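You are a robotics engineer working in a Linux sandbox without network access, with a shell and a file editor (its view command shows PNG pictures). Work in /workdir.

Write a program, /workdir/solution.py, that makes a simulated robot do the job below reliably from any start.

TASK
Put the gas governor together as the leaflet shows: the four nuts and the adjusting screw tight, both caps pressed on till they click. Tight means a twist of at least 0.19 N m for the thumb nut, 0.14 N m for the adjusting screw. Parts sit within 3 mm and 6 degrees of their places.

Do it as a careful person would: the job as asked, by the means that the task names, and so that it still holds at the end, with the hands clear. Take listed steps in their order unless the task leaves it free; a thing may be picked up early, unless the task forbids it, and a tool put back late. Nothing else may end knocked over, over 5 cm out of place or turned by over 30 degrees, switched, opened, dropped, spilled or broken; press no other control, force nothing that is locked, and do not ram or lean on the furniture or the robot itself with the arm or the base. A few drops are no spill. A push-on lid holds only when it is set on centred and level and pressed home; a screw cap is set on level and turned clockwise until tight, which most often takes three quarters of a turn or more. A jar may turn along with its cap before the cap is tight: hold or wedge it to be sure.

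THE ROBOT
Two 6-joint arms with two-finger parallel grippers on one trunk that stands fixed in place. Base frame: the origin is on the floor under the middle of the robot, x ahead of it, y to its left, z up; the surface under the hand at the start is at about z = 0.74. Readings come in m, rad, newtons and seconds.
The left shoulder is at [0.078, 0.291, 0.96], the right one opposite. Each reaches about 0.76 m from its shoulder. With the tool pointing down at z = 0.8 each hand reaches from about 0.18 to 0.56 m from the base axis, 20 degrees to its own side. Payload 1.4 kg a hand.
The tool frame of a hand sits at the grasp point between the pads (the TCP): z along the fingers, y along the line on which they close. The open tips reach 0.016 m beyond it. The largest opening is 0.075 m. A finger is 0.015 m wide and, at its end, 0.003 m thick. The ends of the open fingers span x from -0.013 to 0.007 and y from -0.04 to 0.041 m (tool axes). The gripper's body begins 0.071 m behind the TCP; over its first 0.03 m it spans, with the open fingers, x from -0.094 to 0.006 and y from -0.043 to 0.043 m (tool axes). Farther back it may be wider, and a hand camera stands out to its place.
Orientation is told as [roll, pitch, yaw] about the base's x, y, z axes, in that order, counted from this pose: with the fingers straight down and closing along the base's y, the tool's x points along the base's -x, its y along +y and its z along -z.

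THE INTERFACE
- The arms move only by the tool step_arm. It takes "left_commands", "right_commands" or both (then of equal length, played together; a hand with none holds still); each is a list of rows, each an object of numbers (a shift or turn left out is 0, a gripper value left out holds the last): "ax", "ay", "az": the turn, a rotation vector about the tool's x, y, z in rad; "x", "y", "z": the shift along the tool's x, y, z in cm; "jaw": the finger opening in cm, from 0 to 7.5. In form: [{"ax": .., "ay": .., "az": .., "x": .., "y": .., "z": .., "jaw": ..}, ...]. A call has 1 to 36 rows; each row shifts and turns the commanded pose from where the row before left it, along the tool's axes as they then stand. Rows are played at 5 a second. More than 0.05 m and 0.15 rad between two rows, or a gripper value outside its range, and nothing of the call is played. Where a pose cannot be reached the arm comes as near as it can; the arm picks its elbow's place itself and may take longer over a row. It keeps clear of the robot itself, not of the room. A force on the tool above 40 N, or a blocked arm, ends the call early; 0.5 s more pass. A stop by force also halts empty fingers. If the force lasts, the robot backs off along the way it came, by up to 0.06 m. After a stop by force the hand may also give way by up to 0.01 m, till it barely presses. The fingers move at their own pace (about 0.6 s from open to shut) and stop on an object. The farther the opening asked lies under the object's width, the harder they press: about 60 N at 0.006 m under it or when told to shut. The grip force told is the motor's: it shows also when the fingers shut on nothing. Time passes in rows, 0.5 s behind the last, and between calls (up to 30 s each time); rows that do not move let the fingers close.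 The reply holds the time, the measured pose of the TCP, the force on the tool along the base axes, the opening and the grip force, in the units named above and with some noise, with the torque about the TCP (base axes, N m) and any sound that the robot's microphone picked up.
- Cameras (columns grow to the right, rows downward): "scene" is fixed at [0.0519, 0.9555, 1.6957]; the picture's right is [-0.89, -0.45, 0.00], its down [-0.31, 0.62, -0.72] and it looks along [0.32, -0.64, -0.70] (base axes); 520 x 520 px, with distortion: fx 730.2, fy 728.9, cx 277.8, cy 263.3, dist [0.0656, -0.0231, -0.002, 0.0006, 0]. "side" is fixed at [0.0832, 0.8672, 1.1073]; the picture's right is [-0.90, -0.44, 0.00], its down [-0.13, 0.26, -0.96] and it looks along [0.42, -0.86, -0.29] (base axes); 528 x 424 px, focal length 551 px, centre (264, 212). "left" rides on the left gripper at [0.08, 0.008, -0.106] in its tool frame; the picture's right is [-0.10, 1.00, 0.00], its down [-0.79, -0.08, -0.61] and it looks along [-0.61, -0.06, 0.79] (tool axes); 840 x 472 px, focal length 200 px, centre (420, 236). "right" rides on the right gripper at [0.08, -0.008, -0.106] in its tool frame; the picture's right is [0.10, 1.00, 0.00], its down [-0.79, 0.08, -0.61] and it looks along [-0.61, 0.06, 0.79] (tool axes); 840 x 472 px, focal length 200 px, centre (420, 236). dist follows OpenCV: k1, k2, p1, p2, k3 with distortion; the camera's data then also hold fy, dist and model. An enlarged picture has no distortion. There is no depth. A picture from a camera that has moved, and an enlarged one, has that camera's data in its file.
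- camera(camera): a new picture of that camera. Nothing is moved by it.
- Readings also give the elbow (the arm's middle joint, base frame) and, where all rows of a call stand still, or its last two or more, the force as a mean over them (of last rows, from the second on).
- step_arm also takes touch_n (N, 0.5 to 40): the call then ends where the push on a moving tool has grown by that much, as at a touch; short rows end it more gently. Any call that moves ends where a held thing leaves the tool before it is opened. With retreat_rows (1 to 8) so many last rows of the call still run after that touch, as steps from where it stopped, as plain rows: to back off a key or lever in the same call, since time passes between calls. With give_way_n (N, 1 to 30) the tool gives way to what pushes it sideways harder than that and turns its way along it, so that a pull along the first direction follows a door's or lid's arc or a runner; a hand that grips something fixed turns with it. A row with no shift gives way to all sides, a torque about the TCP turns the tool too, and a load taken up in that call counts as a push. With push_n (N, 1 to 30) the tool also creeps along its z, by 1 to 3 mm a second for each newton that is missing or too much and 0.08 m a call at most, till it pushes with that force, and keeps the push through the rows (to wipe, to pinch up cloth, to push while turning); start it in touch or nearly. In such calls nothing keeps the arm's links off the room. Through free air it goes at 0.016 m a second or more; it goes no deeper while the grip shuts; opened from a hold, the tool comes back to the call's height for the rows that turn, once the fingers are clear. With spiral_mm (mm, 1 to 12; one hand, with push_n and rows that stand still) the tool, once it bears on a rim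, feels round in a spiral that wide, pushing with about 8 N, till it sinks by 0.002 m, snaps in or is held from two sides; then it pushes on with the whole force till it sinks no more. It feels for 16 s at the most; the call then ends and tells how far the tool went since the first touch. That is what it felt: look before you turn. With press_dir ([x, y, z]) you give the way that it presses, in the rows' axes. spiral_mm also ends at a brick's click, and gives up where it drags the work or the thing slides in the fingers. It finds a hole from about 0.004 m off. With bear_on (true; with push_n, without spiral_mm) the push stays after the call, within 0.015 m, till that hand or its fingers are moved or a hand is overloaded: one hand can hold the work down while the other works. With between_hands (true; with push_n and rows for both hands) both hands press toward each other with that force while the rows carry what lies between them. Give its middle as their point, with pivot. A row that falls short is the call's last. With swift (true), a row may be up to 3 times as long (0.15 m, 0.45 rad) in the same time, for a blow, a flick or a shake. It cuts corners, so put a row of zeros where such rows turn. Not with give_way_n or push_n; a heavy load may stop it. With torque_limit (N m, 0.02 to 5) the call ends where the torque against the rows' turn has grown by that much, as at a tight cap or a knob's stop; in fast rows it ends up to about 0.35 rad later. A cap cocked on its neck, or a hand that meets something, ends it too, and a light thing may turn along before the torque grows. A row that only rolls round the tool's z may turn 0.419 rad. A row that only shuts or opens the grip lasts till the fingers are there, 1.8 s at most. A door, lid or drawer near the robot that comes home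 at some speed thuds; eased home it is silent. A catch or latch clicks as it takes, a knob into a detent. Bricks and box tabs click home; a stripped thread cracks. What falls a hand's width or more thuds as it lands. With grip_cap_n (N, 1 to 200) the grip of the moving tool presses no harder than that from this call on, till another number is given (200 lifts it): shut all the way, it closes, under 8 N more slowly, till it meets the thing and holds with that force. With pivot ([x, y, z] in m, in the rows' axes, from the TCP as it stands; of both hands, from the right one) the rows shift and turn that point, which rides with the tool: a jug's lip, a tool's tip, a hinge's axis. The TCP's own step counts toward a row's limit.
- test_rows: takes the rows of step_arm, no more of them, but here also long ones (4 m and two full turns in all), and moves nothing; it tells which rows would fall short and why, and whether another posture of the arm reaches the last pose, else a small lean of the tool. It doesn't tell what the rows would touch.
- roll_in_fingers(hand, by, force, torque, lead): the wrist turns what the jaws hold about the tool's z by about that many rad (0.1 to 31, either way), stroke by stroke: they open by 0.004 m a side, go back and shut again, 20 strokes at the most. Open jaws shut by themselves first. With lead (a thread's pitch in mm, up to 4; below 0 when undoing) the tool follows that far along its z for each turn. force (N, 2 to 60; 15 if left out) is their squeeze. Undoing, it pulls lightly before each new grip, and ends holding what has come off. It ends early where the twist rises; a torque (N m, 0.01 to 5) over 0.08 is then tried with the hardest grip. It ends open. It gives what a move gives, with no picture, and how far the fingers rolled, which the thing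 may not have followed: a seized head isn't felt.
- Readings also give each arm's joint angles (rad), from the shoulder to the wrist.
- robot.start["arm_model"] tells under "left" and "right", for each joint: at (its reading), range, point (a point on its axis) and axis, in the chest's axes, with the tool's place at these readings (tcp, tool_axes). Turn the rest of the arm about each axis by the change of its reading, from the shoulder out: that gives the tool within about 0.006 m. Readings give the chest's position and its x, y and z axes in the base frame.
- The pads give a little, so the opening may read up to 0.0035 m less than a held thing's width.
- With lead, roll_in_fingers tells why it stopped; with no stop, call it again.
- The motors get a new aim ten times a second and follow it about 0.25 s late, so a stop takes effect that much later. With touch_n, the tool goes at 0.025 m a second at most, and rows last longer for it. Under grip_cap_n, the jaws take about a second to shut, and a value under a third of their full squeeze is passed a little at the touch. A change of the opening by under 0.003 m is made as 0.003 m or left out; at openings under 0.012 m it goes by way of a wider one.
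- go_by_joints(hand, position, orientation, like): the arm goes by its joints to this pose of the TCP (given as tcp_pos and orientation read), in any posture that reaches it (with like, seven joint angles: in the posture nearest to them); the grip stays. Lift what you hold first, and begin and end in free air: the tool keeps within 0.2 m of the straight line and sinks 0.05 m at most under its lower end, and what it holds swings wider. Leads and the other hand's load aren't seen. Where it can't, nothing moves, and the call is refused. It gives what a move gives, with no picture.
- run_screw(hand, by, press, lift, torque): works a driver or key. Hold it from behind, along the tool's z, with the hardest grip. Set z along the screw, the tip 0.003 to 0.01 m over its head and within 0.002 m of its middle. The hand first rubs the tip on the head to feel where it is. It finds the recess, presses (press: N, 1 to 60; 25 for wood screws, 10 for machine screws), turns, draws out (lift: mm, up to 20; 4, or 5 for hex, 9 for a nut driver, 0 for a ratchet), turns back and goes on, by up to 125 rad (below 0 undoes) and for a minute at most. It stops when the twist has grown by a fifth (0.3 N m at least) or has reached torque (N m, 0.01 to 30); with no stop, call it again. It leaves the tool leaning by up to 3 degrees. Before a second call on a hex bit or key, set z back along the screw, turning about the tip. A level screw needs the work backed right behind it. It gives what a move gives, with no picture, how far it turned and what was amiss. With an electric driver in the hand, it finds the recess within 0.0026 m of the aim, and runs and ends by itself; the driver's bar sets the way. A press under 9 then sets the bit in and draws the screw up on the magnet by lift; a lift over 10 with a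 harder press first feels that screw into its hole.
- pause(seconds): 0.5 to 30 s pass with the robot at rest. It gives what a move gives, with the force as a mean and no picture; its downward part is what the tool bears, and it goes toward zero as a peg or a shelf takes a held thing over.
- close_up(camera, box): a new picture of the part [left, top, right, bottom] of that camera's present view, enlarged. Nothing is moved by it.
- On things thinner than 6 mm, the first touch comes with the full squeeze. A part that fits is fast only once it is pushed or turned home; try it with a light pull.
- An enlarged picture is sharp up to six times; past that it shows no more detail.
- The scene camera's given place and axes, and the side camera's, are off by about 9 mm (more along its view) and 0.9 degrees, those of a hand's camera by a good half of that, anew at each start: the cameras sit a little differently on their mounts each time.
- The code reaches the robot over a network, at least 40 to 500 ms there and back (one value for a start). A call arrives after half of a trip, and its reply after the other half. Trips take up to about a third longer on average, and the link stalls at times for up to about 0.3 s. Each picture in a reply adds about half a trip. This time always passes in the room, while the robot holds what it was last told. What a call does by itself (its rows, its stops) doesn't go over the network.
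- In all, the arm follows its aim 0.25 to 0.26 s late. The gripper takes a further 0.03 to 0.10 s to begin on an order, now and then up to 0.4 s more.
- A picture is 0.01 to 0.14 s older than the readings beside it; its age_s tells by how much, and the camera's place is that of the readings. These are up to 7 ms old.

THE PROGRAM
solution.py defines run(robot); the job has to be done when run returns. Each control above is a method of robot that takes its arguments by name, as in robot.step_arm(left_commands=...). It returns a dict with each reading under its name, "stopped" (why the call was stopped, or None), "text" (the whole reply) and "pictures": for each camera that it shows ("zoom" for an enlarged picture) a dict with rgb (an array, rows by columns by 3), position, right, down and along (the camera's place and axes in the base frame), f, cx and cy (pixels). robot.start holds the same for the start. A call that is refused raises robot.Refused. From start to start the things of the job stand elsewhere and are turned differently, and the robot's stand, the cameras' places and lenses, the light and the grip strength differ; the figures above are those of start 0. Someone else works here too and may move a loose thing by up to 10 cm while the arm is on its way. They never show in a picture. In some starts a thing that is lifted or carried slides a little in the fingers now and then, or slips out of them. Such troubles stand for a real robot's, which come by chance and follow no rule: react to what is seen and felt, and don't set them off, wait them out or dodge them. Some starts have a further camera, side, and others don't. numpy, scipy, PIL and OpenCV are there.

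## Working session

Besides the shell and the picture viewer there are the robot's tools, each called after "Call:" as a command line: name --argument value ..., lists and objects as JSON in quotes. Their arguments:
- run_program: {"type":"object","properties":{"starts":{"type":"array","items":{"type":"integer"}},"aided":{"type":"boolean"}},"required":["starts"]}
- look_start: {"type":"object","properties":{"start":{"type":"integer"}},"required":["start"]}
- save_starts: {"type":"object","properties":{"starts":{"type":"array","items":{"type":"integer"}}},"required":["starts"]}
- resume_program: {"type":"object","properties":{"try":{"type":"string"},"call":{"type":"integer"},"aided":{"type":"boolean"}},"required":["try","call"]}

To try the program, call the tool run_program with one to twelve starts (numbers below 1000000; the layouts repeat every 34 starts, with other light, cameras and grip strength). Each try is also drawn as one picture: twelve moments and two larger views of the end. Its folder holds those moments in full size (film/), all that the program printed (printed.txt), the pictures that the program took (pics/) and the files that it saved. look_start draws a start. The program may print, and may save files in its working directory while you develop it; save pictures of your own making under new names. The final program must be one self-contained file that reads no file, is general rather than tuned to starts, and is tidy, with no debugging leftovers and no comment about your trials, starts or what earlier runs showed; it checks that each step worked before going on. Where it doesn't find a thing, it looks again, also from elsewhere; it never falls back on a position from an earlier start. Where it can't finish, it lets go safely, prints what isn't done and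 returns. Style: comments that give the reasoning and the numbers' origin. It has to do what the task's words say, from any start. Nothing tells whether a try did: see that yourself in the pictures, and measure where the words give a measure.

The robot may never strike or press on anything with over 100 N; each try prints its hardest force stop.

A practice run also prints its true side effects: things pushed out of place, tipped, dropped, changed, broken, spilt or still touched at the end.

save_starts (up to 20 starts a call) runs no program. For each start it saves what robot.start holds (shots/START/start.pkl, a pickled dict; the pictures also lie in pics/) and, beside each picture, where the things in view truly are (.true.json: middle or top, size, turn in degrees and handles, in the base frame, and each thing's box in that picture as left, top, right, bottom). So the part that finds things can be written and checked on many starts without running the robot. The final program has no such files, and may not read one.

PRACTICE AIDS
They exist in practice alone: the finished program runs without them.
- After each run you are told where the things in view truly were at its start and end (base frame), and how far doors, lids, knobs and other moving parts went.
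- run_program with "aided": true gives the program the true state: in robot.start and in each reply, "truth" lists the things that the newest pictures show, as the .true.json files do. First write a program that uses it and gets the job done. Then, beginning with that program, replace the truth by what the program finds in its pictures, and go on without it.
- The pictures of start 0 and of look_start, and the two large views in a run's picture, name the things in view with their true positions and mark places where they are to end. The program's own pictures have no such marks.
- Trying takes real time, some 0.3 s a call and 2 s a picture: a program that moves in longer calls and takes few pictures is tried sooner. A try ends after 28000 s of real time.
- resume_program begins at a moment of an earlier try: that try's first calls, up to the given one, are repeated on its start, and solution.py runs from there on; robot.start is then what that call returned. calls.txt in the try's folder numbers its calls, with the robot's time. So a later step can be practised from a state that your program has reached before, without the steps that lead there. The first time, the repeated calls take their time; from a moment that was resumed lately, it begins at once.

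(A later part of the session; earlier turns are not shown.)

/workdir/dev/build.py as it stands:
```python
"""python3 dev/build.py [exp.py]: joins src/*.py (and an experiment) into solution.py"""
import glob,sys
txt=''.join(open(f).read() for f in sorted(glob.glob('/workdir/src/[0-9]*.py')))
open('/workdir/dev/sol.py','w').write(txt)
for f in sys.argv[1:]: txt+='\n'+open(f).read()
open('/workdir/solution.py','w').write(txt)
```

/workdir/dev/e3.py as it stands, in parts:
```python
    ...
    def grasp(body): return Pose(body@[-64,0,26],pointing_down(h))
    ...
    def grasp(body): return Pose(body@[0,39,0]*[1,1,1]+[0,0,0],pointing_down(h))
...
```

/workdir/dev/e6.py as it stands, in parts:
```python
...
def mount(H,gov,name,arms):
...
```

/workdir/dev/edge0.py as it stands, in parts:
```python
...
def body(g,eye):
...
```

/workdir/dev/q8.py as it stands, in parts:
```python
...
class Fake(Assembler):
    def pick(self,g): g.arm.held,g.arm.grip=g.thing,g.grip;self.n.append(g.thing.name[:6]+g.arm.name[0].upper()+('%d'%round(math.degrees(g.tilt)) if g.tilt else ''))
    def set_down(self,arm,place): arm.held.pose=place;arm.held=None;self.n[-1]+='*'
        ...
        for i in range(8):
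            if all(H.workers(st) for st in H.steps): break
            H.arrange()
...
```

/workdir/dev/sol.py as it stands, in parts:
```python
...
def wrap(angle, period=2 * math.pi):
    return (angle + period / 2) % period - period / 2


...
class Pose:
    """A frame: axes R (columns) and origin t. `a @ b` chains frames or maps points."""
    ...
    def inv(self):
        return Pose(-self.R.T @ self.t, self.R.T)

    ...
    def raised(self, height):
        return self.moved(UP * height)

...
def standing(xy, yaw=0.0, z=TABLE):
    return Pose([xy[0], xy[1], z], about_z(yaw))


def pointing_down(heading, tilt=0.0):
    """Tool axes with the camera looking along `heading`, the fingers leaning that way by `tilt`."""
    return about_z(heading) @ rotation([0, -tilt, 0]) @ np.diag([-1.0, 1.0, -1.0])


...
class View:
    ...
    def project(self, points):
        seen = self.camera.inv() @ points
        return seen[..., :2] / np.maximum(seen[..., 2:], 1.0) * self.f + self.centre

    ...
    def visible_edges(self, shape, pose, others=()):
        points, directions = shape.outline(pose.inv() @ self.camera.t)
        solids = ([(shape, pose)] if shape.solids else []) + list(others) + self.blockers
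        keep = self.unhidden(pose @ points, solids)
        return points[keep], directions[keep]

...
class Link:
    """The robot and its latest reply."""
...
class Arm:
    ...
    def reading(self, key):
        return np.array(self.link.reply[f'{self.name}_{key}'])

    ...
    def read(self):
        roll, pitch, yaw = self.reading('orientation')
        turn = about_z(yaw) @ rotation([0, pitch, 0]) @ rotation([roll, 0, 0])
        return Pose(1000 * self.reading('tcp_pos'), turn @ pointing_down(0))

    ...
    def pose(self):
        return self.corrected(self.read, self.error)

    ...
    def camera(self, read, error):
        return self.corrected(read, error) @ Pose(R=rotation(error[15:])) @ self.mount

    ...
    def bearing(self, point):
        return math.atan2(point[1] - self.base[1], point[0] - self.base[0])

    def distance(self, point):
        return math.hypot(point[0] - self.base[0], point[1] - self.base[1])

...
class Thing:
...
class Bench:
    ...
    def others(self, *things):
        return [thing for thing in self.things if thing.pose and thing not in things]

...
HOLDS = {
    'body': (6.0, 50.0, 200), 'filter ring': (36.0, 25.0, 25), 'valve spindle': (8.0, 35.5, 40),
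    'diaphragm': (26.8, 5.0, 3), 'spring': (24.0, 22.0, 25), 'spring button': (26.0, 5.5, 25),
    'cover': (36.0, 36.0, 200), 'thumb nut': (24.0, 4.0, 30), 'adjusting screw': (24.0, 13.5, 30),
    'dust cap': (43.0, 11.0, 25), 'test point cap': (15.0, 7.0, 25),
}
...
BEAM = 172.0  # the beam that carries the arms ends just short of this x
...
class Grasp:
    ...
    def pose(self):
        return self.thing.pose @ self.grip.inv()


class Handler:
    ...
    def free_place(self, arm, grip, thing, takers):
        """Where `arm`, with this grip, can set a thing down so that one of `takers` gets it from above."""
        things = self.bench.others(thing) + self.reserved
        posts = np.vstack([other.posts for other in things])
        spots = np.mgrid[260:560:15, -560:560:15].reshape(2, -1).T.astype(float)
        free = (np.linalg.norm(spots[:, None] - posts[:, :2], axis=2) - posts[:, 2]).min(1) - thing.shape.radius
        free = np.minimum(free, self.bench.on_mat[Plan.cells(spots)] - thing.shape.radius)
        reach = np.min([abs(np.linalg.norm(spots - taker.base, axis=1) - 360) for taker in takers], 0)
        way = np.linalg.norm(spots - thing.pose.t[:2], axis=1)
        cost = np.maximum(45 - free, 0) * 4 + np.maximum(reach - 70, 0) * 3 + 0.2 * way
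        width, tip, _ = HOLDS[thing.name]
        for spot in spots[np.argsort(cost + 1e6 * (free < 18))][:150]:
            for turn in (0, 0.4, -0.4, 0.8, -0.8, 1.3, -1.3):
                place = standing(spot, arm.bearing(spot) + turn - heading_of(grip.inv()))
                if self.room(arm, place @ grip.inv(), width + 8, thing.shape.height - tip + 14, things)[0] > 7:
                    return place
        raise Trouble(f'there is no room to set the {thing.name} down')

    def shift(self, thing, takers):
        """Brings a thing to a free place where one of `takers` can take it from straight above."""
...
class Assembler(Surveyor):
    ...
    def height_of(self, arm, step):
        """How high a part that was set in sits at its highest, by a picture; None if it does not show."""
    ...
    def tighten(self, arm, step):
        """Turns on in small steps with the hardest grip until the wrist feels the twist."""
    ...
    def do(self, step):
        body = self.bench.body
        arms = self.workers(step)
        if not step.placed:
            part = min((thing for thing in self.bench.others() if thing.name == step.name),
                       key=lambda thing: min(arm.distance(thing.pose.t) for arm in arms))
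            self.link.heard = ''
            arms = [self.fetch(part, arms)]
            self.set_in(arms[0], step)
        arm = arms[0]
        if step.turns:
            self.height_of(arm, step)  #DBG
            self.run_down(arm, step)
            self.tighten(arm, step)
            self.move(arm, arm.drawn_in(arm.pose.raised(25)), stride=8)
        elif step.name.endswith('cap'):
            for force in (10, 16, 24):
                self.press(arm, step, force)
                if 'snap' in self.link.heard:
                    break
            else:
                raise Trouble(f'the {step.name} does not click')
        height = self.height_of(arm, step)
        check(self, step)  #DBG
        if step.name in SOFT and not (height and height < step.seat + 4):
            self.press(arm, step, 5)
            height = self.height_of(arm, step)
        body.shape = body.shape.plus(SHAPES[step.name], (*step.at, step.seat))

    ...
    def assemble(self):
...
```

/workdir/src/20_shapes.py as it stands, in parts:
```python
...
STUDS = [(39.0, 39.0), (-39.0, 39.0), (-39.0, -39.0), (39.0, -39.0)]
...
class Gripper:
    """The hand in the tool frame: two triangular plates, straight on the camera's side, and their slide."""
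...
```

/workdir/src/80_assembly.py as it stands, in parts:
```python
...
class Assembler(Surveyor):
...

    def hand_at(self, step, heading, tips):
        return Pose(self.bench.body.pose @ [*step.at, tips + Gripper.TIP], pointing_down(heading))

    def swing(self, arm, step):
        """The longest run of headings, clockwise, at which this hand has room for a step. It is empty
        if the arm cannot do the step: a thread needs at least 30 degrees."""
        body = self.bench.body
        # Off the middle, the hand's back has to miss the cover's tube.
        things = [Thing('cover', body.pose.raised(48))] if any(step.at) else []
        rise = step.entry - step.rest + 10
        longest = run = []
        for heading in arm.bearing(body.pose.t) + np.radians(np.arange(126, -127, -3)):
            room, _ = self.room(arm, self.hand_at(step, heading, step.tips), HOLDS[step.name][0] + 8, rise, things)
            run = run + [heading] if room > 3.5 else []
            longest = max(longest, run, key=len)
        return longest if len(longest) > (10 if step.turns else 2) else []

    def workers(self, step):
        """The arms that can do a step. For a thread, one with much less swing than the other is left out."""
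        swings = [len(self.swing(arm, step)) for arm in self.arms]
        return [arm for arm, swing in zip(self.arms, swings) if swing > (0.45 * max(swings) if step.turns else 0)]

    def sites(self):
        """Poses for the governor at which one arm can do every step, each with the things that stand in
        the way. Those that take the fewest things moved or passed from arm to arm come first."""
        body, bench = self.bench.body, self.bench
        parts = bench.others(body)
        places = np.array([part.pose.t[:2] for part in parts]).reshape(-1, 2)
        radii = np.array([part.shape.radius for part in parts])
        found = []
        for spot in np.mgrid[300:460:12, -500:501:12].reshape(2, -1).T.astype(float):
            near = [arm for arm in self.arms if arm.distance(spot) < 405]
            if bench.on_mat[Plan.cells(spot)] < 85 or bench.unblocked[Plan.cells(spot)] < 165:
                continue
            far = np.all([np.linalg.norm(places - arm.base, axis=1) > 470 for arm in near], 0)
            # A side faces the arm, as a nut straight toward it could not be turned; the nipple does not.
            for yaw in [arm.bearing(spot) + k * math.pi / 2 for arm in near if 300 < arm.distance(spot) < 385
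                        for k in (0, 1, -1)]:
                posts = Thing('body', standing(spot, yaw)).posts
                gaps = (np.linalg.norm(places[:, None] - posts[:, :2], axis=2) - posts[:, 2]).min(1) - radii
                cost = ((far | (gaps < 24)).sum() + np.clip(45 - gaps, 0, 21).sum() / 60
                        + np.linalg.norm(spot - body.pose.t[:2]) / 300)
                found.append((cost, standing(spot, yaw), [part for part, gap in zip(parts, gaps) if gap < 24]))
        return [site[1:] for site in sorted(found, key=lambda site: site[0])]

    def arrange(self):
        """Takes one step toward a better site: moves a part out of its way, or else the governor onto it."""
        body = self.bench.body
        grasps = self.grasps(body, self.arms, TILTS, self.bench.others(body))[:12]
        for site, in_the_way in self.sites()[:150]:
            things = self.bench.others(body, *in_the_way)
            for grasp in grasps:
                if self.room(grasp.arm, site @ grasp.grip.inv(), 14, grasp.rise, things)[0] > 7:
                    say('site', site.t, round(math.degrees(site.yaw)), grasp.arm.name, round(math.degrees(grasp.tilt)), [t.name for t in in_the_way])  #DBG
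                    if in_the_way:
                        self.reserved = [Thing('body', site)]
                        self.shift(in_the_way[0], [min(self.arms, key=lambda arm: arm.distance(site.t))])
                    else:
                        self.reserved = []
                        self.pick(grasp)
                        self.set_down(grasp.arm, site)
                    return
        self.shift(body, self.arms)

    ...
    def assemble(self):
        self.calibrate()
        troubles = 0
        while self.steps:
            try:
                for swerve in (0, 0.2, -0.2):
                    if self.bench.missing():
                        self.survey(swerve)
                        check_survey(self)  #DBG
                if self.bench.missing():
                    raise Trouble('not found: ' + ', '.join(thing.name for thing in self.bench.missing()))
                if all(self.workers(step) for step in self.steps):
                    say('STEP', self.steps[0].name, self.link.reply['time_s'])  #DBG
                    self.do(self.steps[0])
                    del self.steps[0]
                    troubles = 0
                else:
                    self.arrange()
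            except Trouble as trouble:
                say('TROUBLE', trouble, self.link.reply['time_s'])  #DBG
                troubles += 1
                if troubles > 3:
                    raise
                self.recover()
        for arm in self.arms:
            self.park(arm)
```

```bash
cd /workdir; python3 - <<'E'
def sub(f,a,b,n=1):
    s=open(f).read();assert s.count(a)>=1,(f,a);open(f,'w').write(s.replace(a,b,n))
f='src/80_assembly.py'
sub(f,'''    def hand_at(self, step, heading, tips):
        return Pose(self.bench.body.pose @ [*step.at, tips + Gripper.TIP], pointing_down(heading))

    def swing(self, arm, step):''','''    def hand_at(self, step, heading, tips, site=None):
        return Pose((site or self.bench.body.pose) @ [*step.at, tips + Gripper.TIP], pointing_down(heading))

    def swing(self, arm, step, site=None):''')
sub(f,'''        body = self.bench.body
        # Off the middle, the hand's back has to miss the cover's tube.
        things = [Thing('cover', body.pose.raised(48))] if any(step.at) else []
        rise = step.entry - step.rest + 10
        longest = run = []
        for heading in arm.bearing(body.pose.t) + np.radians(np.arange(126, -127, -3)):
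            room, _ = self.room(arm, self.hand_at(step, heading, step.tips), HOLDS[step.name][0] + 8, rise, things)
''','''        site = site or self.bench.body.pose
        # Off the middle, the hand's back has to miss the cover's tube.
        things = [Thing('cover', site.raised(48))] if any(step.at) else []
        opening, rise = HOLDS[step.name][0] + 8, step.entry - step.rest + 10
        longest = run = []
        for heading in arm.bearing(site.t) + np.radians(np.arange(126, -127, -3)):
            room, _ = self.room(arm, self.hand_at(step, heading, step.tips, site), opening, rise, things)
''')
sub(f,'''    def workers(self, step):
        """The arms that can do a step. For a thread, one with much less swing than the other is left out."""
        swings = [len(self.swing(arm, step)) for arm in self.arms]
        return [arm for arm, swing in zip(self.arms, swings) if swing > (0.45 * max(swings) if step.turns else 0)]
''','''    def workers(self, step):
        """The arms that can do a step. For a thread, one with much less swing than the other is left out."""
        swings = [len(self.swing(arm, step)) for arm in self.arms]
        return [arm for arm, swing in zip(self.arms, swings) if swing > (0.4 * max(swings) if step.turns else 0)]

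    def suits(self, site, spare=0):
        """Whether all that is left can be done there, with `spare` more headings than it takes."""
        return all(any(len(self.swing(arm, step, site)) > (10 + spare if step.turns else 0) for arm in self.arms)
                   for step in reversed(self.steps))
''')
sub(f,'''                posts = Thing('body', standing(spot, yaw)).posts
''','''                posts = Thing('body', standing(spot, yaw)).posts
                if (standing(spot, yaw) @ np.insert(STUDS, 2, 0, 1))[:, 0].min() < BEAM + 95:
                    continue
''')
sub(f,'''            for grasp in grasps:
                if self.room(grasp.arm, site @ grasp.grip.inv(), 14, grasp.rise, things)[0] > 7:
                    say('site', site.t, round(math.degrees(site.yaw)), grasp.arm.name, round(math.degrees(grasp.tilt)), [t.name for t in in_the_way])  #DBG
                    if in_the_way:
                        self.reserved = [Thing('body', site)]
                        self.shift(in_the_way[0], [min(self.arms, key=lambda arm: arm.distance(site.t))])
                    else:
                        self.reserved = []
                        self.pick(grasp)
                        self.set_down(grasp.arm, site)
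                    return
''','''            grasp = next((grasp for grasp in grasps
                          if self.room(grasp.arm, site @ grasp.grip.inv(), 14, grasp.rise, things)[0] > 7), None)
            if grasp and self.suits(site, 4):
                say('site', site.t, round(math.degrees(site.yaw)), grasp.arm.name, round(math.degrees(grasp.tilt)), [t.name for t in in_the_way])  #DBG
                self.reserved = [Thing('body', site)] if in_the_way else []
                if in_the_way:
                    self.shift(in_the_way[0], [min(self.arms, key=lambda arm: arm.distance(site.t))])
                else:
                    self.pick(grasp)
                    self.set_down(grasp.arm, site)
                return
''')
sub(f,"                if all(self.workers(step) for step in self.steps):","                if self.suits(self.bench.body.pose):")
sub('dev/q8.py',"if all(H.workers(st) for st in H.steps): break","if H.suits(b.pose,2): break")
E
python3 dev/build.py; cd dev; python3 q8.py 0 > /tmp/a 2>&1 & python3 q8.py 1 > /tmp/b 2>&1; wait; cat /tmp/a /tmp/b
```

```text
0 [500. 113.] -> [360. 280.] 86 bodyL* coverR* thumb L22* thumb L30* thumb R* dust cR* [57, 132, 57, 132, 246, 36, 246] 4s
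2 [487. 187.] -> [372.  88.] 56 bodyL* adjustR* [57, 132, 57, 132, 246, 36, 15] 4s
4 [441. 260.] -> [441. 260.] -91 coverL22* thumb L22* thumb R* adjustR30* [135, 54, 135, 63, 240, 36, 240] 2s
6 [506. 139.] -> [348.  52.] 49 bodyL* thumb R22* thumb L30* adjustR37* test pL37* [51, 57, 60, 132, 105, 36, 81] 7s
8 [400. 416.] -> [396. 412.] 18 bodyL* diaphrL22* coverR* thumb L22* [132, 57, 57, 132, 246, 36, 246] 3s
10 [503.  26.] -> [ 360. -344.] 82 bodyR* filterL* valve L* diaphrL* springL22* test pL* [57, 132, 57, 132, 246, 36, 246] 4s
12 [656.  26.] -> [384. 496.] 31 bodyL43* thumb R* thumb R22* adjustR30* test pR48* dust cR22* [132, 57, 57, 132, 246, 36, 246] 3s
14 [602. 126.] -> [396. 472.] 27 bodyL12* springL22* coverR22* thumb R37* thumb R* thumb R43* adjustR* dust cR* [132, 57, 57, 132, 246, 36, 246] 3s
16 [575. -30.] -> [ 432. -260.] 6 coverR* bodyR* filterL* valve L* springL37* springL22* adjustR22* test pL* [132, 57, 57, 132, 246, 36, 246] 5s
18 [513. 154.] -> [336. 148.] -29 bodyL* thumb L22* thumb R22* adjustR* dust cR* [132, 54, 57, 60, 246, 36, 246] 5s
1 [393. 178.] -> [393. 178.] 1 coverR22* thumb L22* dust cL37* [126, 78, 36, 132, 246, 36, 246] 2s
3 [286. 168.] -> [336. 172.] -25 bodyL* dust cR* [132, 57, 57, 132, 246, 36, 246] 6s
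5 [550. -53.] -> [ 336. -152.] 28 bodyR12* bodyR* springL* thumb R22* adjustL* [132, 57, 57, 132, 246, 36, 246] 5s
7 [400. 222.] -> [400. 222.] 82 filterR* coverR* thumb L22* thumb R* thumb R* thumb R* [54, 135, 63, 135, 246, 36, 246] 3s
9 [471. 348.] -> [471. 348.] 3 filterL22* springL22* springL22* thumb R* thumb R12* dust cR* [135, 54, 63, 135, 240, 36, 240] 2s
11 [ 538. -130.] -> [ 336. -440.] -27 bodyR* bodyR* filterL* diaphrL* springL* adjustR22* dust cL22* [132, 57, 57, 132, 246, 36, 246] 4s
13 [478. 166.] -> [478. 166.] -88 coverR22* adjustL30* dust cR* [45, 39, 129, 78, 240, 39, 240] 2s
15 [ 541. -294.] -> [ 420. -416.] -18 bodyR* valve L* diaphrL* springL* springL22* test pL* dust cR22* [132, 57, 57, 132, 246, 36, 246] 4s
   TROUBLE no worker thumb nut(39.0, -39.0) d384
17 [533.  63.] -> [440. 355.] -115 bodyL* bodyL* bodyL* bodyL* bodyL* bodyL* bodyL* bodyL* filterR* coverR* thumb R* thumb R* [114, 90, 132] 7s
19 [498. -71.] -> [ 408. -452.] -24 bodyR* filterL* valve R22* diaphrL* springL* springL22* thumb R30* test pL* [132, 57, 57, 132, 246, 36, 246] 4s
```

```bash
cd /workdir; python3 - <<'E'
def sub(f,a,b,n=1):
    s=open(f).read();assert s.count(a)>=1,(f,a);open(f,'w').write(s.replace(a,b,n))
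f='src/80_assembly.py'
sub(f,"arm.distance(spot) < 405]","arm.distance(spot) < 435]")
sub(f,'''            # A side faces the arm, as a nut straight toward it could not be turned; the nipple does not.
            for yaw in [arm.bearing(spot) + k * math.pi / 2 for arm in near if 300 < arm.distance(spot) < 385
                        for k in (0, 1, -1)]:
''','''            # An arm cannot turn a nut that points straight at it. So a side faces the arm that works
            # alone, or the middle between the two; the nipple faces neither.
            facings = [arm.bearing(spot) for arm in near if 300 < arm.distance(spot) < 395] + [0.0] * (len(near) > 1)
            for yaw in [facing + k * math.pi / 2 for facing in facings for k in (0, 1, -1)]:
''')
sub(f,"self.bench.others(body))[:12]","self.bench.others(body))[:40]")
sub(f,"in self.sites()[:150]:","in self.sites():")
E
python3 dev/build.py; cd dev; python3 q8.py 0 > /tmp/a 2>&1 & python3 q8.py 1 > /tmp/b 2>&1; wait; cat /tmp/a /tmp/b
```

```text
0 [500. 113.] -> [360. 280.] 86 bodyL* coverR* thumb L22* thumb L30* thumb R* dust cR* [57, 132, 57, 132, 246, 36, 246] 3s
2 [487. 187.] -> [312.  52.] 90 filterR* bodyL* [60, 132, 60, 102, 240, 9, 240] 5s
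4 [441. 260.] -> [441. 260.] -91 coverL22* thumb L22* thumb R* adjustR30* [135, 54, 135, 63, 240, 36, 240] 2s
6 [506. 139.] -> [312.  52.] 0 bodyL* thumb L22* thumb L30* adjustR37* test pL37* [102, 60, 60, 132, 240, 36, 240] 5s
8 [400. 416.] -> [396. 412.] 18 bodyL* diaphrL22* coverR* thumb L22* [132, 57, 57, 132, 246, 36, 246] 4s
10 [503.  26.] -> [348.  16.] 0 thumb L* bodyR* springL22* thumb R* [102, 102, 105, 99, 240, 36, 240] 5s
12 [656.  26.] -> [360.  -8.] 0 coverR* thumb L* bodyL43* thumb R22* adjustR30* test pR48* dust cR22* [135, 105, 102, 105, 240, 36, 240] 7s
14 [602. 126.] -> [336. -32.] 0 diaphrR* bodyL12* springL22* coverR22* thumb R37* thumb R43* [135, 108, 102, 105, 240, 36, 240] 7s
16 [575. -30.] -> [348.  16.] 0 diaphrL* bodyR* springL37* springL22* adjustR22* [42, 102, 105, 99, 240, 36, 240] 5s
18 [513. 154.] -> [312.  52.] 90 thumb L* bodyL* thumb L22* thumb R22* [60, 93, 60, 102, 240, 9, 240] 6s
1 [393. 178.] -> [393. 178.] 1 coverR22* thumb L22* dust cL37* [126, 78, 36, 132, 246, 36, 246] 2s
3 [286. 168.] -> [336. 172.] -25 bodyL* dust cR* [132, 57, 57, 132, 246, 36, 246] 4s
   TROUBLE there is no room to set the thumb nut down
5 [550. -53.] -> [550. -53.] 17 thumb L* thumb L [132, 57, 57, 132, 246, 36, 246] 3s
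7 [400. 222.] -> [400. 222.] 82 filterR* coverR* thumb L22* thumb R* thumb R* thumb R* [54, 135, 63, 135, 246, 36, 246] 3s
9 [471. 348.] -> [471. 348.] 3 filterL22* springL22* springL22* thumb R* thumb R12* dust cR* [135, 54, 63, 135, 240, 36, 240] 3s
11 [ 538. -130.] -> [312.  -8.] 90 thumb L* bodyR12* adjustR22* dust cL22* [63, 99, 60, 135, 240, 39, 240] 6s
13 [478. 166.] -> [478. 166.] -88 coverR22* adjustL30* dust cR* [45, 39, 129, 78, 240, 39, 240] 2s
   TROUBLE there is no room to set the cover down
15 [ 541. -294.] -> [ 541. -294.] 48 coverR [45, 39, 129, 78, 240, 39, 240] 1s
17 [533.  63.] -> [360.  -8.] 0 springL* thumb L* bodyL* thumb R* [102, 105, 102, 105, 240, 36, 240] 7s
19 [498. -71.] -> [360.  -8.] 0 thumb L* bodyR* valve R22* springL22* thumb R* thumb R30* [135, 105, 102, 105, 240, 36, 240] 5s
```

```bash
cd /workdir; python3 - <<'E'
def sub(f,a,b,n=1):
    s=open(f).read();assert s.count(a)>=1,(f,a);open(f,'w').write(s.replace(a,b,n))
f='src/80_assembly.py'
sub(f,"(10 + spare if step.turns else 0) for arm","(10 if step.turns else 2) + spare for arm")
f='src/60_handling.py'
sub(f,'''        cost = np.maximum(45 - free, 0) * 4 + np.maximum(reach - 70, 0) * 3 + 0.2 * way
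''','''        stretch = np.linalg.norm(spots - arm.base, axis=1) - 470
        cost = 4 * np.maximum(45 - free, 0) + 3 * np.maximum(reach - 70, 0) + 3 * np.maximum(stretch, 0) + 0.2 * way
''')
sub(f,"        for spot in spots[np.argsort(cost + 1e6 * (free < 18))][:150]:","        for spot in spots[free > 18][np.argsort(cost[free > 18])]:")
E
cat > dev/build.py <<'E'
"""python3 dev/build.py [exp.py ...]: joins src/*.py (and experiments) into solution.py; with no experiment the #DBG lines go"""
import glob,sys
txt=''.join(open(f).read() for f in sorted(glob.glob('/workdir/src/[0-9]*.py')))
clean=''.join(l for l in txt.splitlines(True) if not l.rstrip().endswith('#DBG'))
open('/workdir/dev/sol.py','w').write(clean)
for f in sys.argv[1:]: txt+='\n'+open(f).read()
open('/workdir/solution.py','w').write(txt if sys.argv[1:] else clean)
E
cat > dev/dbg.py <<'E'
import pickle as _pk, time as _time, os as _os, traceback as _tb
from PIL import Image as _Im
np.set_printoptions(precision=2,suppress=True,linewidth=170,floatmode='fixed')
NAMES={'governor body':'body','governor cover':'cover'}
def overlay(view,items):
    im=view.rgb.copy()
    for shape,pose,*others in items:
        pts,_=view.visible_edges(shape,pose,others[0] if others else ())
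        for u,w in view.project(pose@pts):
            if abs(u)<3000 and abs(w)<3000: cv2.circle(im,(int(round(u*8)),int(round(w*8))),9,(255,0,255),-1,cv2.LINE_AA,3)
    return im
_N=[0];_LOG=[None];_T={};_H=[None]
def say(*a):
    if _LOG[0] is None: _LOG[0]=open('log.txt','w',buffering=1)
    print(*a,file=_LOG[0])
def log(tag,name,fit,delta,view=None,items=()):
    _N[0]+=1
    say('#%d'%_N[0],tag,name,'%.2f/%d'%(fit.support,fit.shown),delta)
    if view is not None:
        _os.makedirs('dbg',exist_ok=True)
        _Im.fromarray(overlay(view,items)).save('dbg/%03d.jpg'%_N[0],quality=80)
def rd(a,tag=''):
    r=a.link.reply
    say('t%.0f'%r['time_s'],a.name[0],tag,'p',a.pose.t,'F',a.reading('wrist_force'),'w%.1f g%.0f'%(a.opening,a.reading('grasp_force')),(r['stopped'] or '')[:60])
_call=Link.call
def _logged(self,control,**a):
    r=_call(self,control,**a)
    for l in r['text'].split('\n'):
        if not l.startswith(('time_s','left','right','chest','stopped')) and l.strip() and 'mean' not in l: say('  >> t%.0f'%r['time_s'],l[:200])
    if r['stopped'] and 'changed by as much' not in r['stopped']: say('  STOP t%.0f'%r['time_s'],r['stopped'][:200])
    return r
Link.call=_logged
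def truth_now(H):
    if 'truth' not in H.link.robot.start: return []
    T=H.link.robot.camera(camera=(H.active or H.arms[0]).name)['truth']
    return [dict(t,name=NAMES.get(t['name'],t['name'])) for t in T]
def check(H,step):
    T=truth_now(H);b=[t for t in T if t['name']=='body'] or [t for t in T if t['name']=='cover']
    if not b: return
    b=b[0];P=standing(np.array(b['centre'][:2])*1000,math.radians(b['yaw']))
    c=[(P.inv()@[*np.array(t['centre'][:2])*1000,1000*t['foot_top_z'][0]],t) for t in T if t['name']==step.name]
    if not c: return say('TRUE',step.name,'hidden')
    p,t=min(c,key=lambda c:np.linalg.norm(c[0][:2]-step.at))
    say('TRUE',step.name,np.round(p-[*step.at,0]),'seat',step.seat,'tilt',t['tilt'],'rel %.0f'%math.degrees(wrap(math.radians(t['yaw']-b['yaw']))),'body',P.t[:2],b['yaw'])
def check_survey(H):
    say('surveyed',H.link.reply['time_s'],[(t.name,t.pose and np.round(t.pose.t[:2]).tolist()) for t in H.bench.things])
def dump(H):
    link=H.link;_os.makedirs('state',exist_ok=True)
    st=dict(arms=[(a.mount.t,a.mount.R,a.error,a.lens) for a in H.arms],things=[(t.name,t.pose and (t.pose.t,t.pose.R)) for t in H.bench.things],
        maps=(H.bench.on_mat.astype('f2'),H.bench.unblocked.astype('f2')),active=H.active and H.active.name,steps=[(s.placed,s.turned) for s in H.steps],t=link.reply['time_s'])
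    _pk.dump(st,open('state/%04d.pkl'%link.reply['time_s'],'wb'))
E
cat > dev/main.py <<'E'
def run(robot):
    t0=_time.time();H=Assembler(robot)
    try: H.assemble();say('DONE',H.link.reply['time_s'],'real',round(_time.time()-t0))
    except Exception as e:
        say('FAILED',repr(e),H.link.reply['time_s'],'real',round(_time.time()-t0));say(_tb.format_exc()[-900:])
E
python3 - <<'E'
f='/workdir/src/80_assembly.py'
s=open(f).read()
s=s.replace("                if self.suits(self.bench.body.pose):","                dump(self)  #DBG\n                if self.suits(self.bench.body.pose):")
s=s.replace("            self.height_of(arm, step)  #DBG\n","            self.height_of(arm, step);check(self, step)  #DBG\n")
s=s.replace("            self.tighten(arm, step)\n","            check(self, step)  #DBG\n            self.tighten(arm, step)\n")
open(f,'w').write(s)
E
python3 dev/build.py dev/dbg.py dev/main.py; cd dev; sed -i 's/^    try:$/    sw=[]\n    try:/' q8.py;  python3 q8.py 0 > /tmp/a 2>&1 & python3 q8.py 1 > /tmp/b 2>&1; wait; grep -h -A1 -E 'TROUBLE|^(2|5|15|18) ' /tmp/a /tmp/b
```

```text
2 [487. 187.] -> [312.  52.] 0 filterR* bodyL* [102, 60, 60, 132, 240, 36, 240] 6s
4 [441. 260.] -> [441. 260.] -91 coverL22* thumb L22* thumb R* adjustR30* [135, 54, 135, 63, 240, 36, 240] 2s
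--
18 [513. 154.] -> [312.  52.] -90 thumb L* bodyL* thumb L22* thumb R22* [132, 60, 102, 60, 240, 36, 240] 6s
--
5 [550. -53.] -> [336. -32.] 90 thumb L* thumb L* bodyR12* thumb R* thumb R22* [102, 105, 108, 135, 240, 36, 240] 7s
7 [400. 222.] -> [400. 222.] 82 filterR* coverR* thumb L22* thumb R* thumb R* thumb R* [54, 135, 63, 135, 246, 36, 246] 3s
--
15 [ 541. -294.] -> [360.   4.] 0 coverR* thumb L* bodyR* springL22* dust cR22* [102, 102, 102, 102, 240, 36, 240] 7s
17 [533.  63.] -> [360.  -8.] 0 springL* thumb L* bodyL* thumb R* [102, 105, 102, 105, 240, 36, 240] 8s
```

Call:
run_program --starts '[3,10,12,14,7,17]' --aided true

```text
start 3: the program ran to its end; ended at 527 s after 368 calls; force stops 0; side effects: none; picture: runs/027_start3/film.png
truly, at the start (base frame, m): governor body middle [0.286, 0.168, 0.775], turned -34.0 degrees; filter ring middle [0.269, 0.288, 0.756], turned -76.0 degrees; valve spindle middle [0.391, 0.477, 0.762], turned -64.0 degrees; diaphragm middle [0.535, 0.479, 0.75], turned -93.0 degrees; spring middle [0.409, 0.367, 0.759], turned 169.0 degrees; spring button middle [0.241, 0.422, 0.747], turned 63.0 degrees; governor cover middle [0.477, 0.014, 0.775], turned -76.0 degrees; thumb nut middle [0.348, -0.048, 0.746], turned -141.0 degrees; thumb nut middle [0.252, 0.028, 0.746], turned -143.0 degrees; thumb nut middle [0.385, 0.019, 0.746], turned 170.0 degrees; thumb nut middle [0.516, 0.191, 0.746], turned 91.0 degrees; adjusting screw middle [0.288, -0.164, 0.752], turned -101.0 degrees; dust cap middle [0.461, -0.099, 0.753], turned -160.0 degrees; test point cap middle [0.465, 0.348, 0.749], turned 155.0 degrees; governor leaflet middle [0.697, 0.181, 0.873], turned -88.0 degrees
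truly, at the end (base frame, m): governor body middle [0.336, 0.171, 0.775], turned -25.0 degrees; filter ring middle [0.336, 0.171, 0.768], turned -36.0 degrees; valve spindle middle [0.336, 0.172, 0.774], turned -115.0 degrees; diaphragm middle [0.515, 0.474, 0.75], turned -98.0 degrees; spring middle [0.409, 0.367, 0.759], turned 169.0 degrees; spring button middle [0.241, 0.422, 0.747], turned 63.0 degrees; governor cover middle [0.477, 0.014, 0.775], turned -76.0 degrees; thumb nut middle [0.348, -0.048, 0.746], turned -141.0 degrees; thumb nut middle [0.252, 0.028, 0.746], turned -143.0 degrees; thumb nut middle [0.385, 0.019, 0.746], turned 170.0 degrees; thumb nut middle [0.516, 0.191, 0.746], turned 91.0 degrees; adjusting screw middle [0.288, -0.164, 0.752], turned -101.0 degrees; dust cap middle [0.461, -0.099, 0.753], turned -160.0 degrees; test point cap middle [0.465, 0.348, 0.749], turned 155.0 degrees

start 10: the program ran to its end; ended at 914 s after 724 calls; force stops 0; side effects: none; picture: runs/027_start10/film.png
truly, at the start (base frame, m): governor body middle [0.503, 0.026, 0.775], turned -94.0 degrees; filter ring middle [0.384, 0.135, 0.756], turned 174.0 degrees; valve spindle middle [0.533, 0.137, 0.762], turned -20.0 degrees; diaphragm middle [0.454, 0.332, 0.75], turned 36.0 degrees; spring middle [0.612, 0.24, 0.759], turned 48.0 degrees; spring button middle [0.282, 0.13, 0.747], turned 30.0 degrees; governor cover middle [0.535, -0.286, 0.775], turned -64.0 degrees; thumb nut middle [0.334, 0.031, 0.746], turned -120.0 degrees; thumb nut middle [0.563, -0.177, 0.746], turned 54.0 degrees; thumb nut middle [0.53, -0.104, 0.746], turned -147.0 degrees; thumb nut middle [0.391, -0.181, 0.746], turned 116.0 degrees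; adjusting screw middle [0.309, -0.217, 0.752], turned -130.0 degrees; dust cap middle [0.41, -0.095, 0.753], turned 24.0 degrees; test point cap middle [0.56, 0.279, 0.749], turned -29.0 degrees; swirl disc middle [0.445, 0.67, 0.791], turned -90.0 degrees; swirl disc rest middle [0.445, 0.67, 0.745], turned -90.0 degrees
truly, at the end (base frame, m): governor body middle [0.344, 0.014, 0.775], turned 1.0 degrees; filter ring middle [0.344, 0.014, 0.768], turned 154.0 degrees; valve spindle middle [0.344, 0.014, 0.774], turned 26.0 degrees; diaphragm middle [0.344, 0.014, 0.796], turned 2.0 degrees; spring middle [0.612, 0.24, 0.759], turned 48.0 degrees; spring button middle [0.282, 0.13, 0.747], turned 30.0 degrees; governor cover middle [0.535, -0.286, 0.775], turned -64.0 degrees; thumb nut middle [0.336, 0.191, 0.746], turned -98.0 degrees; thumb nut middle [0.563, -0.177, 0.746], turned 54.0 degrees; thumb nut middle [0.53, -0.104, 0.746], turned -147.0 degrees; thumb nut middle [0.391, -0.181, 0.746], turned 116.0 degrees; adjusting screw middle [0.309, -0.217, 0.752], turned -130.0 degrees; dust cap middle [0.41, -0.095, 0.753], turned 24.0 degrees; test point cap middle [0.56, 0.279, 0.749], turned -29.0 degrees; swirl disc middle [0.445, 0.67, 0.791], turned -90.0 degrees; swirl disc rest middle [0.445, 0.67, 0.745], turned -90.0 degrees

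start 12: the program ran to its end; ended at 231 s after 146 calls; force stops 0; side effects: gv cover is still touched; picture: runs/027_start12/film.png
truly, at the start (base frame, m): governor body middle [0.656, 0.026, 0.775], turned -71.0 degrees; filter ring middle [0.474, 0.124, 0.756], turned 72.0 degrees; valve spindle middle [0.577, 0.228, 0.762], turned -171.0 degrees; diaphragm middle [0.341, 0.329, 0.75], turned -129.0 degrees; spring middle [0.338, 0.103, 0.759], turned -164.0 degrees; spring button middle [0.515, 0.297, 0.747], turned -172.0 degrees; governor cover middle [0.405, -0.046, 0.775], turned 111.0 degrees; thumb nut middle [0.45, 0.265, 0.746], turned -46.0 degrees; thumb nut middle [0.303, 0.037, 0.746], turned -55.0 degrees; thumb nut middle [0.484, -0.14, 0.746], turned -119.0 degrees; thumb nut middle [0.575, -0.071, 0.746], turned -49.0 degrees; adjusting screw middle [0.663, -0.168, 0.752], turned -19.0 degrees; dust cap middle [0.598, -0.145, 0.753], turned 148.0 degrees; test point cap middle [0.223, 0.21, 0.749], turned -58.0 degrees
truly, at the end (base frame, m): governor body middle [0.656, 0.026, 0.775], turned -71.0 degrees; filter ring middle [0.474, 0.124, 0.756], turned 72.0 degrees; valve spindle middle [0.577, 0.228, 0.762], turned -171.0 degrees; diaphragm middle [0.341, 0.329, 0.75], turned -129.0 degrees; spring middle [0.338, 0.103, 0.759], turned -164.0 degrees; spring button middle [0.515, 0.297, 0.747], turned -172.0 degrees; governor cover middle [0.405, -0.046, 0.784], turned 111.0 degrees; thumb nut middle [0.45, 0.265, 0.746], turned -46.0 degrees; thumb nut middle [0.303, 0.037, 0.746], turned -55.0 degrees; thumb nut middle [0.484, -0.14, 0.746], turned -119.0 degrees; thumb nut middle [0.575, -0.071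, 0.746], turned -49.0 degrees; adjusting screw middle [0.663, -0.168, 0.752], turned -19.0 degrees; dust cap middle [0.598, -0.145, 0.753], turned 148.0 degrees; test point cap middle [0.223, 0.21, 0.749], turned -58.0 degrees; swirl disc middle [0.053, 0.506, 0.791], turned -45.0 degrees; parts bin middle [0.41, 0.608, 0.8], turned -49.0 degrees

start 14: the program ran to its end; ended at 882 s after 715 calls; force stops 0; side effects: none; picture: runs/027_start14/film.png
truly, at the start (base frame, m): governor body middle [0.602, 0.126, 0.775], turned -39.0 degrees; filter ring middle [0.383, 0.338, 0.756], turned -31.0 degrees; valve spindle middle [0.499, 0.297, 0.762], turned 8.0 degrees; diaphragm middle [0.42, -0.057, 0.75], turned 17.0 degrees; spring middle [0.438, 0.185, 0.759], turned -165.0 degrees; spring button middle [0.532, -0.018, 0.747], turned -67.0 degrees; governor cover middle [0.575, -0.167, 0.775], turned -67.0 degrees; thumb nut middle [0.718, -0.31, 0.746], turned 104.0 degrees; thumb nut middle [0.442, 0.038, 0.746], turned 16.0 degrees; thumb nut middle [0.443, -0.292, 0.746], turned 98.0 degrees; thumb nut middle [0.661, -0.057, 0.746], turned 104.0 degrees; adjusting screw middle [0.382, -0.248, 0.752], turned -111.0 degrees; dust cap middle [0.555, -0.333, 0.753], turned -40.0 degrees; test point cap middle [0.341, 0.098, 0.749], turned 78.0 degrees; swirl disc middle [0.545, 0.62, 0.791], turned -90.0 degrees; swirl disc rest middle [0.545, 0.62, 0.745], turned -90.0 degrees
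truly, at the end (base frame, m): governor body middle [0.398, 0.459, 0.775], turned 25.0 degrees; filter ring middle [0.398, 0.459, 0.768], turned -18.0 degrees; valve spindle middle [0.398, 0.459, 0.774], turned 27.0 degrees; diaphragm middle [0.396, 0.458, 0.809], turned 115.0 degrees; spring middle [0.438, 0.185, 0.759], turned -165.0 degrees; spring button middle [0.532, -0.018, 0.747], turned -67.0 degrees; governor cover middle [0.575, -0.167, 0.775], turned -67.0 degrees; thumb nut middle [0.718, -0.31, 0.746], turned 104.0 degrees; thumb nut middle [0.442, 0.038, 0.746], turned 16.0 degrees; thumb nut middle [0.443, -0.292, 0.746], turned 98.0 degrees; thumb nut middle [0.661, -0.057, 0.746], turned 104.0 degrees; adjusting screw middle [0.382, -0.248, 0.752], turned -111.0 degrees; dust cap middle [0.555, -0.333, 0.753], turned -40.0 degrees; test point cap middle [0.341, 0.098, 0.749], turned 78.0 degrees; swirl disc middle [0.545, 0.62, 0.791], turned -90.0 degrees; swirl disc rest middle [0.545, 0.62, 0.745], turned -90.0 degrees

start 7: the program ran to its end; ended at 484 s after 387 calls; force stops 0; side effects: gv diaphragm is still touched; picture: runs/027_start7/film.png
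truly, at the start (base frame, m): governor body middle [0.4, 0.222, 0.775], turned 82.0 degrees; filter ring middle [0.421, -0.173, 0.756], turned -100.0 degrees; valve spindle middle [0.46, 0.065, 0.762], turned 25.0 degrees; diaphragm middle [0.563, 0.265, 0.75], turned -167.0 degrees; spring middle [0.282, 0.241, 0.759], turned -97.0 degrees; spring button middle [0.4, 0.076, 0.747], turned -71.0 degrees; governor cover middle [0.317, -0.317, 0.775], turned -168.0 degrees; thumb nut middle [0.455, -0.079, 0.746], turned 56.0 degrees; thumb nut middle [0.532, -0.154, 0.746], turned -5.0 degrees; thumb nut middle [0.529, 0.022, 0.746], turned 93.0 degrees; thumb nut middle [0.558, -0.328, 0.746], turned 78.0 degrees; adjusting screw middle [0.36, -0.049, 0.752], turned -90.0 degrees; dust cap middle [0.288, -0.169, 0.753], turned -107.0 degrees; test point cap middle [0.307, 0.344, 0.749], turned -157.0 degrees
truly, at the end (base frame, m): governor body middle [0.379, 0.212, 0.775], turned 97.0 degrees; filter ring middle [0.38, 0.213, 0.768], turned -16.0 degrees; valve spindle middle [0.38, 0.212, 0.774], turned 82.0 degrees; diaphragm middle [0.475, 0.402, 0.763], turned -59.0 degrees; spring middle [0.282, 0.241, 0.759], turned -97.0 degrees; spring button middle [0.4, 0.076, 0.747], turned -71.0 degrees; governor cover middle [0.317, -0.317, 0.775], turned -168.0 degrees; thumb nut middle [0.455, -0.079, 0.746], turned 56.0 degrees; thumb nut middle [0.532, -0.154, 0.746], turned -5.0 degrees; thumb nut middle [0.529, 0.022, 0.746], turned 93.0 degrees; thumb nut middle [0.558, -0.328, 0.746], turned 78.0 degrees; adjusting screw middle [0.36, -0.049, 0.752], turned -90.0 degrees; dust cap middle [0.288, -0.169, 0.753], turned -107.0 degrees; test point cap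 middle [0.307, 0.344, 0.749], turned -157.0 degrees; swirl disc rest middle [0.445, 0.67, 0.745], turned -90.0 degrees; swirl disc middle [0.445, 0.67, 0.791], turned -90.0 degrees

start 17: the program ran to its end; ended at 356 s after 234 calls; force stops 0; side effects: none; picture: runs/027_start17/film.png
truly, at the start (base frame, m): governor body middle [0.533, 0.063, 0.775], turned -85.0 degrees; filter ring middle [0.555, -0.126, 0.756], turned 29.0 degrees; valve spindle middle [0.578, 0.345, 0.762], turned -180.0 degrees; diaphragm middle [0.324, 0.138, 0.75], turned -65.0 degrees; spring middle [0.576, 0.201, 0.759], turned -127.0 degrees; spring button middle [0.429, -0.001, 0.747], turned -71.0 degrees; governor cover middle [0.499, -0.305, 0.775], turned -3.0 degrees; thumb nut middle [0.592, -0.336, 0.746], turned 178.0 degrees; thumb nut middle [0.261, -0.004, 0.746], turned 177.0 degrees; thumb nut middle [0.441, -0.103, 0.746], turned -54.0 degrees; thumb nut middle [0.432, -0.171, 0.746], turned 122.0 degrees; adjusting screw middle [0.361, -0.12, 0.752], turned -151.0 degrees; dust cap middle [0.312, -0.227, 0.753], turned 56.0 degrees; test point cap middle [0.345, 0.254, 0.749], turned -61.0 degrees
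truly, at the end (base frame, m): governor body middle [0.524, 0.065, 0.775], turned -83.0 degrees; filter ring middle [0.555, -0.126, 0.756], turned 29.0 degrees; valve spindle middle [0.578, 0.345, 0.762], turned -180.0 degrees; diaphragm middle [0.47, 0.265, 0.75], turned -38.0 degrees; spring middle [0.576, 0.201, 0.759], turned -127.0 degrees; spring button middle [0.429, -0.001, 0.747], turned -71.0 degrees; governor cover middle [0.499, -0.305, 0.775], turned -3.0 degrees; thumb nut middle [0.592, -0.336, 0.746], turned 178.0 degrees; thumb nut middle [0.342, -0.058, 0.746], turned 152.0 degrees; thumb nut middle [0.441, -0.103, 0.746], turned -54.0 degrees; thumb nut middle [0.432, -0.171, 0.746], turned 122.0 degrees; adjusting screw middle [0.361, -0.12, 0.752], turned -151.0 degrees; dust cap middle [0.312, -0.227, 0.753], turned 56.0 degrees; test point cap middle [0.345, 0.254, 0.749], turned -61.0 degrees; governor leaflet middle [0.762, 0.104, 0.873], turned -87.0 degrees
```

```bash
cd /workdir; for s in 12 17; do echo == $s; sed -n '/quarters/,$p' runs/027_start$s/log.txt | grep -v -E 'examine|surveyed|File|^    ' | cut -c1-150 | tail -32; done
```

```text
== 12
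quarters [10.02  8.81 12.20  8.79]
site [360.00  -8.00 740.00] 0 left 43 ['cover', 'thumb nut']
#29 observe cover 0.85/393 [-0.78  0.61  2.27]
#30 observe cover 0.84/391 [0.08 0.62 0.24]
t228 r shut p [401.64 -45.55 794.64] F [-2.90 -1.90  0.00] w34.6 g60 
#31 inspect cover 0.78/342 [ 1.17 -0.36  0.76 -0.25 -0.00  0.06]
TROUBLE there is no room to set the cover down 230.3
FAILED Trouble('there is no room to set the cover down') 230.3 real 133
^^^^^^^^^^^^^^^^^^^^^^^^^^^
<run_path>.Trouble: there is no room to set the cover down

During handling of the above exception, another exception occurred:

Traceback (most recent call last):
<run_path>.Trouble: there is no room to set the cover down

== 17
quarters [10.03  8.48 12.04  8.45]
site [312.00 -20.00 740.00] 0 left 0 ['thumb nut']
#29 observe thumb nut 0.04/144 [ 13.77 -16.56   1.40]
TROUBLE the thumb nut is not where it was 218.1
site [312.00  52.00 740.00] 0 left 0 ['diaphragm']
#32 observe diaphragm 0.70/334 [ 0.70 -0.25 -0.33]
#33 observe diaphragm 0.69/329 [ 0.23  0.23 -0.07]
t302 l shut p [325.53 136.40 760.56] F [ 0.20 -1.00  0.20] w26.2 g1 
#34 inspect diaphragm 0.63/297 [-0.81  0.43  0.99  0.05 -0.04  0.10]
#35 inspect diaphragm 0.66/297 [-0.01  0.00  0.03 -0.03 -0.05 -0.02]
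t318 l lower p [469.92 265.31 760.10] F [ 0.00 -0.70  1.20] w24.5 g2 stopped in row 10 (left hand): the force on the tool changed
t320 l lower p [469.81 265.72 759.50] F [-0.40  0.00  0.20] w24.5 g3 stopped in row 5 (left hand): the force on the tool changed 
#36 observe diaphragm 0.72/333 [-0.94 -0.69 -0.28]
site [312.00  52.00 740.00] 0 left 0 []
#37 observe body 0.84/517 [-0.75 -0.40 -0.52]
#38 observe body 0.83/517 [-0.30 -0.68  0.04]
t342 l shut p [492.27  95.79 805.39] F [ 1.60 -0.80  2.40] w5.3 g53 
#39 inspect body 0.84/490 [ 1.24 -0.24  0.57  0.25 -0.06 -1.13]
  STOP t347 stopped in row 3 (left hand): the held thing left the tool; the commanded pose is now the measured one
TROUBLE the left arm met something on its way 346.9
FAILED Lost('the body is not in the fingers') 355.5 real 216
py", line 928, in move
<run_path>.Trouble: the left arm met something on its way

During handling of the above exception, another exception occurred:

Traceback (most recent call last):
<run_path>.Lost: the body is not in the fingers
```

```bash
cd /workdir; grep -E 'TROUBLE|FAILED|TRUE|STEP|site|heard|STOP|ends|height' runs/027_start{3,10,14,7}/log.txt | cut -c15-170 | sed 's/.log.txt//'
```

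```text
3:site [336.00 172.00 740.00] -25 left 0 []
3:STEP filter ring 267.7
3:ends filter ring [-1.21 -0.48 36.90] 17
3:ends filter ring [-0.63  0.05 37.26] 17
3:ends filter ring [ 0.00  0.41 13.81] 17
3:#51 height filter ring 0.79/126 [-0.54 -0.27 11.19 12.00  0.13]
3:TRUE filter ring [-1.00 -0.00 12.00] seat 12 tilt 0 rel -11 body [336.00 171.00] -25.0
3:STEP valve spindle 348.3
3:ends valve spindle [-0.27  0.69 10.65] 12
3:#60 height valve spindle 0.61/109 [-0.53  0.43 12.46 12.00  0.21]
3:TRUE valve spindle [-0.00  1.00 12.00] seat 12 tilt 0 rel -90 body [336.00 171.00] -25.0
3:STEP diaphragm 396.6
3:TROUBLE the diaphragm or something near it stopped the fingers 419.7
3:STEP diaphragm 485.9
3:TROUBLE the diaphragm has moved 496.0
3:STEP diaphragm 496.0
3:TROUBLE the diaphragm is not in the fingers 522.4
3:  STOP t526 stopped in row 8 (left hand): the arm was blocked; the commanded pose is now the measured one
3:TROUBLE the left arm met something on its way 526.5
3:FAILED Trouble('the left arm met something on its way') 526.5 real 336
3:    self.travel(arm, Pose([*place, height], pointing_down(bearing, tilt)), 75)
10:site [348.00  16.00 740.00] 0 right 0 ['thumb nut']
10:site [348.00  16.00 740.00] 0 right 0 []
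10:STEP filter ring 255.7
10:ends filter ring [ 0.11 -0.25 13.73] 17
10:#48 height filter ring 0.76/127 [ 0.20  0.30 11.17 12.00  0.66]
10:TRUE filter ring [ 0.00  1.00 12.00] seat 12 tilt 0 rel 153 body [344.00  14.00] 1.0
10:STEP valve spindle 299.7
10:ends valve spindle [-0.13 -0.24 10.87] 12
10:#59 height valve spindle 0.48/109 [-0.55  0.05 12.52 12.00  0.38]
10:TRUE valve spindle [ 0.00  0.00 12.00] seat 12 tilt 0 rel 25 body [344.00  14.00] 1.0
10:STEP diaphragm 347.6
10:ends diaphragm [ 0.13 -1.23 68.03] 70
10:TROUBLE the body is not where it was 386.1
10:TROUBLE not found: body 562.8
10:TROUBLE not found: body 736.4
10:TROUBLE not found: body 913.6
10:FAILED Trouble('not found: body') 913.6 real 548
14:site [396.00 460.00 740.00] 25 left 22 []
14:STEP filter ring 209.1
14:ends filter ring [-1.37 -0.20 37.38] 17
14:ends filter ring [ 0.71  0.22 14.69] 17
14:#47 height filter ring 0.86/127 [ 0.42  0.65 11.48 12.00  0.60]
14:TRUE filter ring [ 0.00  0.00 12.00] seat 12 tilt 0 rel -43 body [398.00 459.00] 25.0
14:STEP valve spindle 263.7
14:ends valve spindle [ 1.64 -1.05 12.14] 12
14:#58 height valve spindle 0.63/104 [-0.17  0.38 14.04 12.00  0.57]
14:TRUE valve spindle [ 0.00  0.00 12.00] seat 12 tilt 0 rel 2 body [398.00 459.00] 25.0
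14:STEP diaphragm 311.8
14:ends diaphragm [-0.27  0.14 69.78] 70
14:TROUBLE the body is not where it was 357.8
14:TROUBLE not found: body 532.4
14:TROUBLE not found: body 706.8
14:TROUBLE not found: body 881.5
14:FAILED Trouble('not found: body') 881.5 real 550
7:STEP filter ring 175.2
7:ends filter ring [-0.24  0.68 13.51] 17
7:#42 height filter ring 0.79/127 [ 0.55  0.40 11.15 12.00  0.25]
7:TRUE filter ring [ 1.00  0.00 12.00] seat 12 tilt 0 rel -113 body [400.00 222.00] 82.0
7:STEP valve spindle 257.8
7:ends valve spindle [-1.05 -0.91 10.88] 12
7:#51 height valve spindle 0.59/116 [ 0.11  0.29 14.20 12.00  0.19]
7:TRUE valve spindle [ 0.00 -1.00 12.00] seat 12 tilt 0 rel -15 body [400.00 222.00] 82.0
7:STEP diaphragm 298.5
7:TROUBLE the diaphragm or something near it stopped the fingers 315.9
7:STEP diaphragm 374.0
7:TROUBLE the diaphragm is not where it was 388.0
7:STEP diaphragm 447.3
7:TROUBLE the diaphragm has shifted in the fingers 477.9
7:FAILED Trouble('the diaphragm has shifted in the fingers') 483.6 real 329
```

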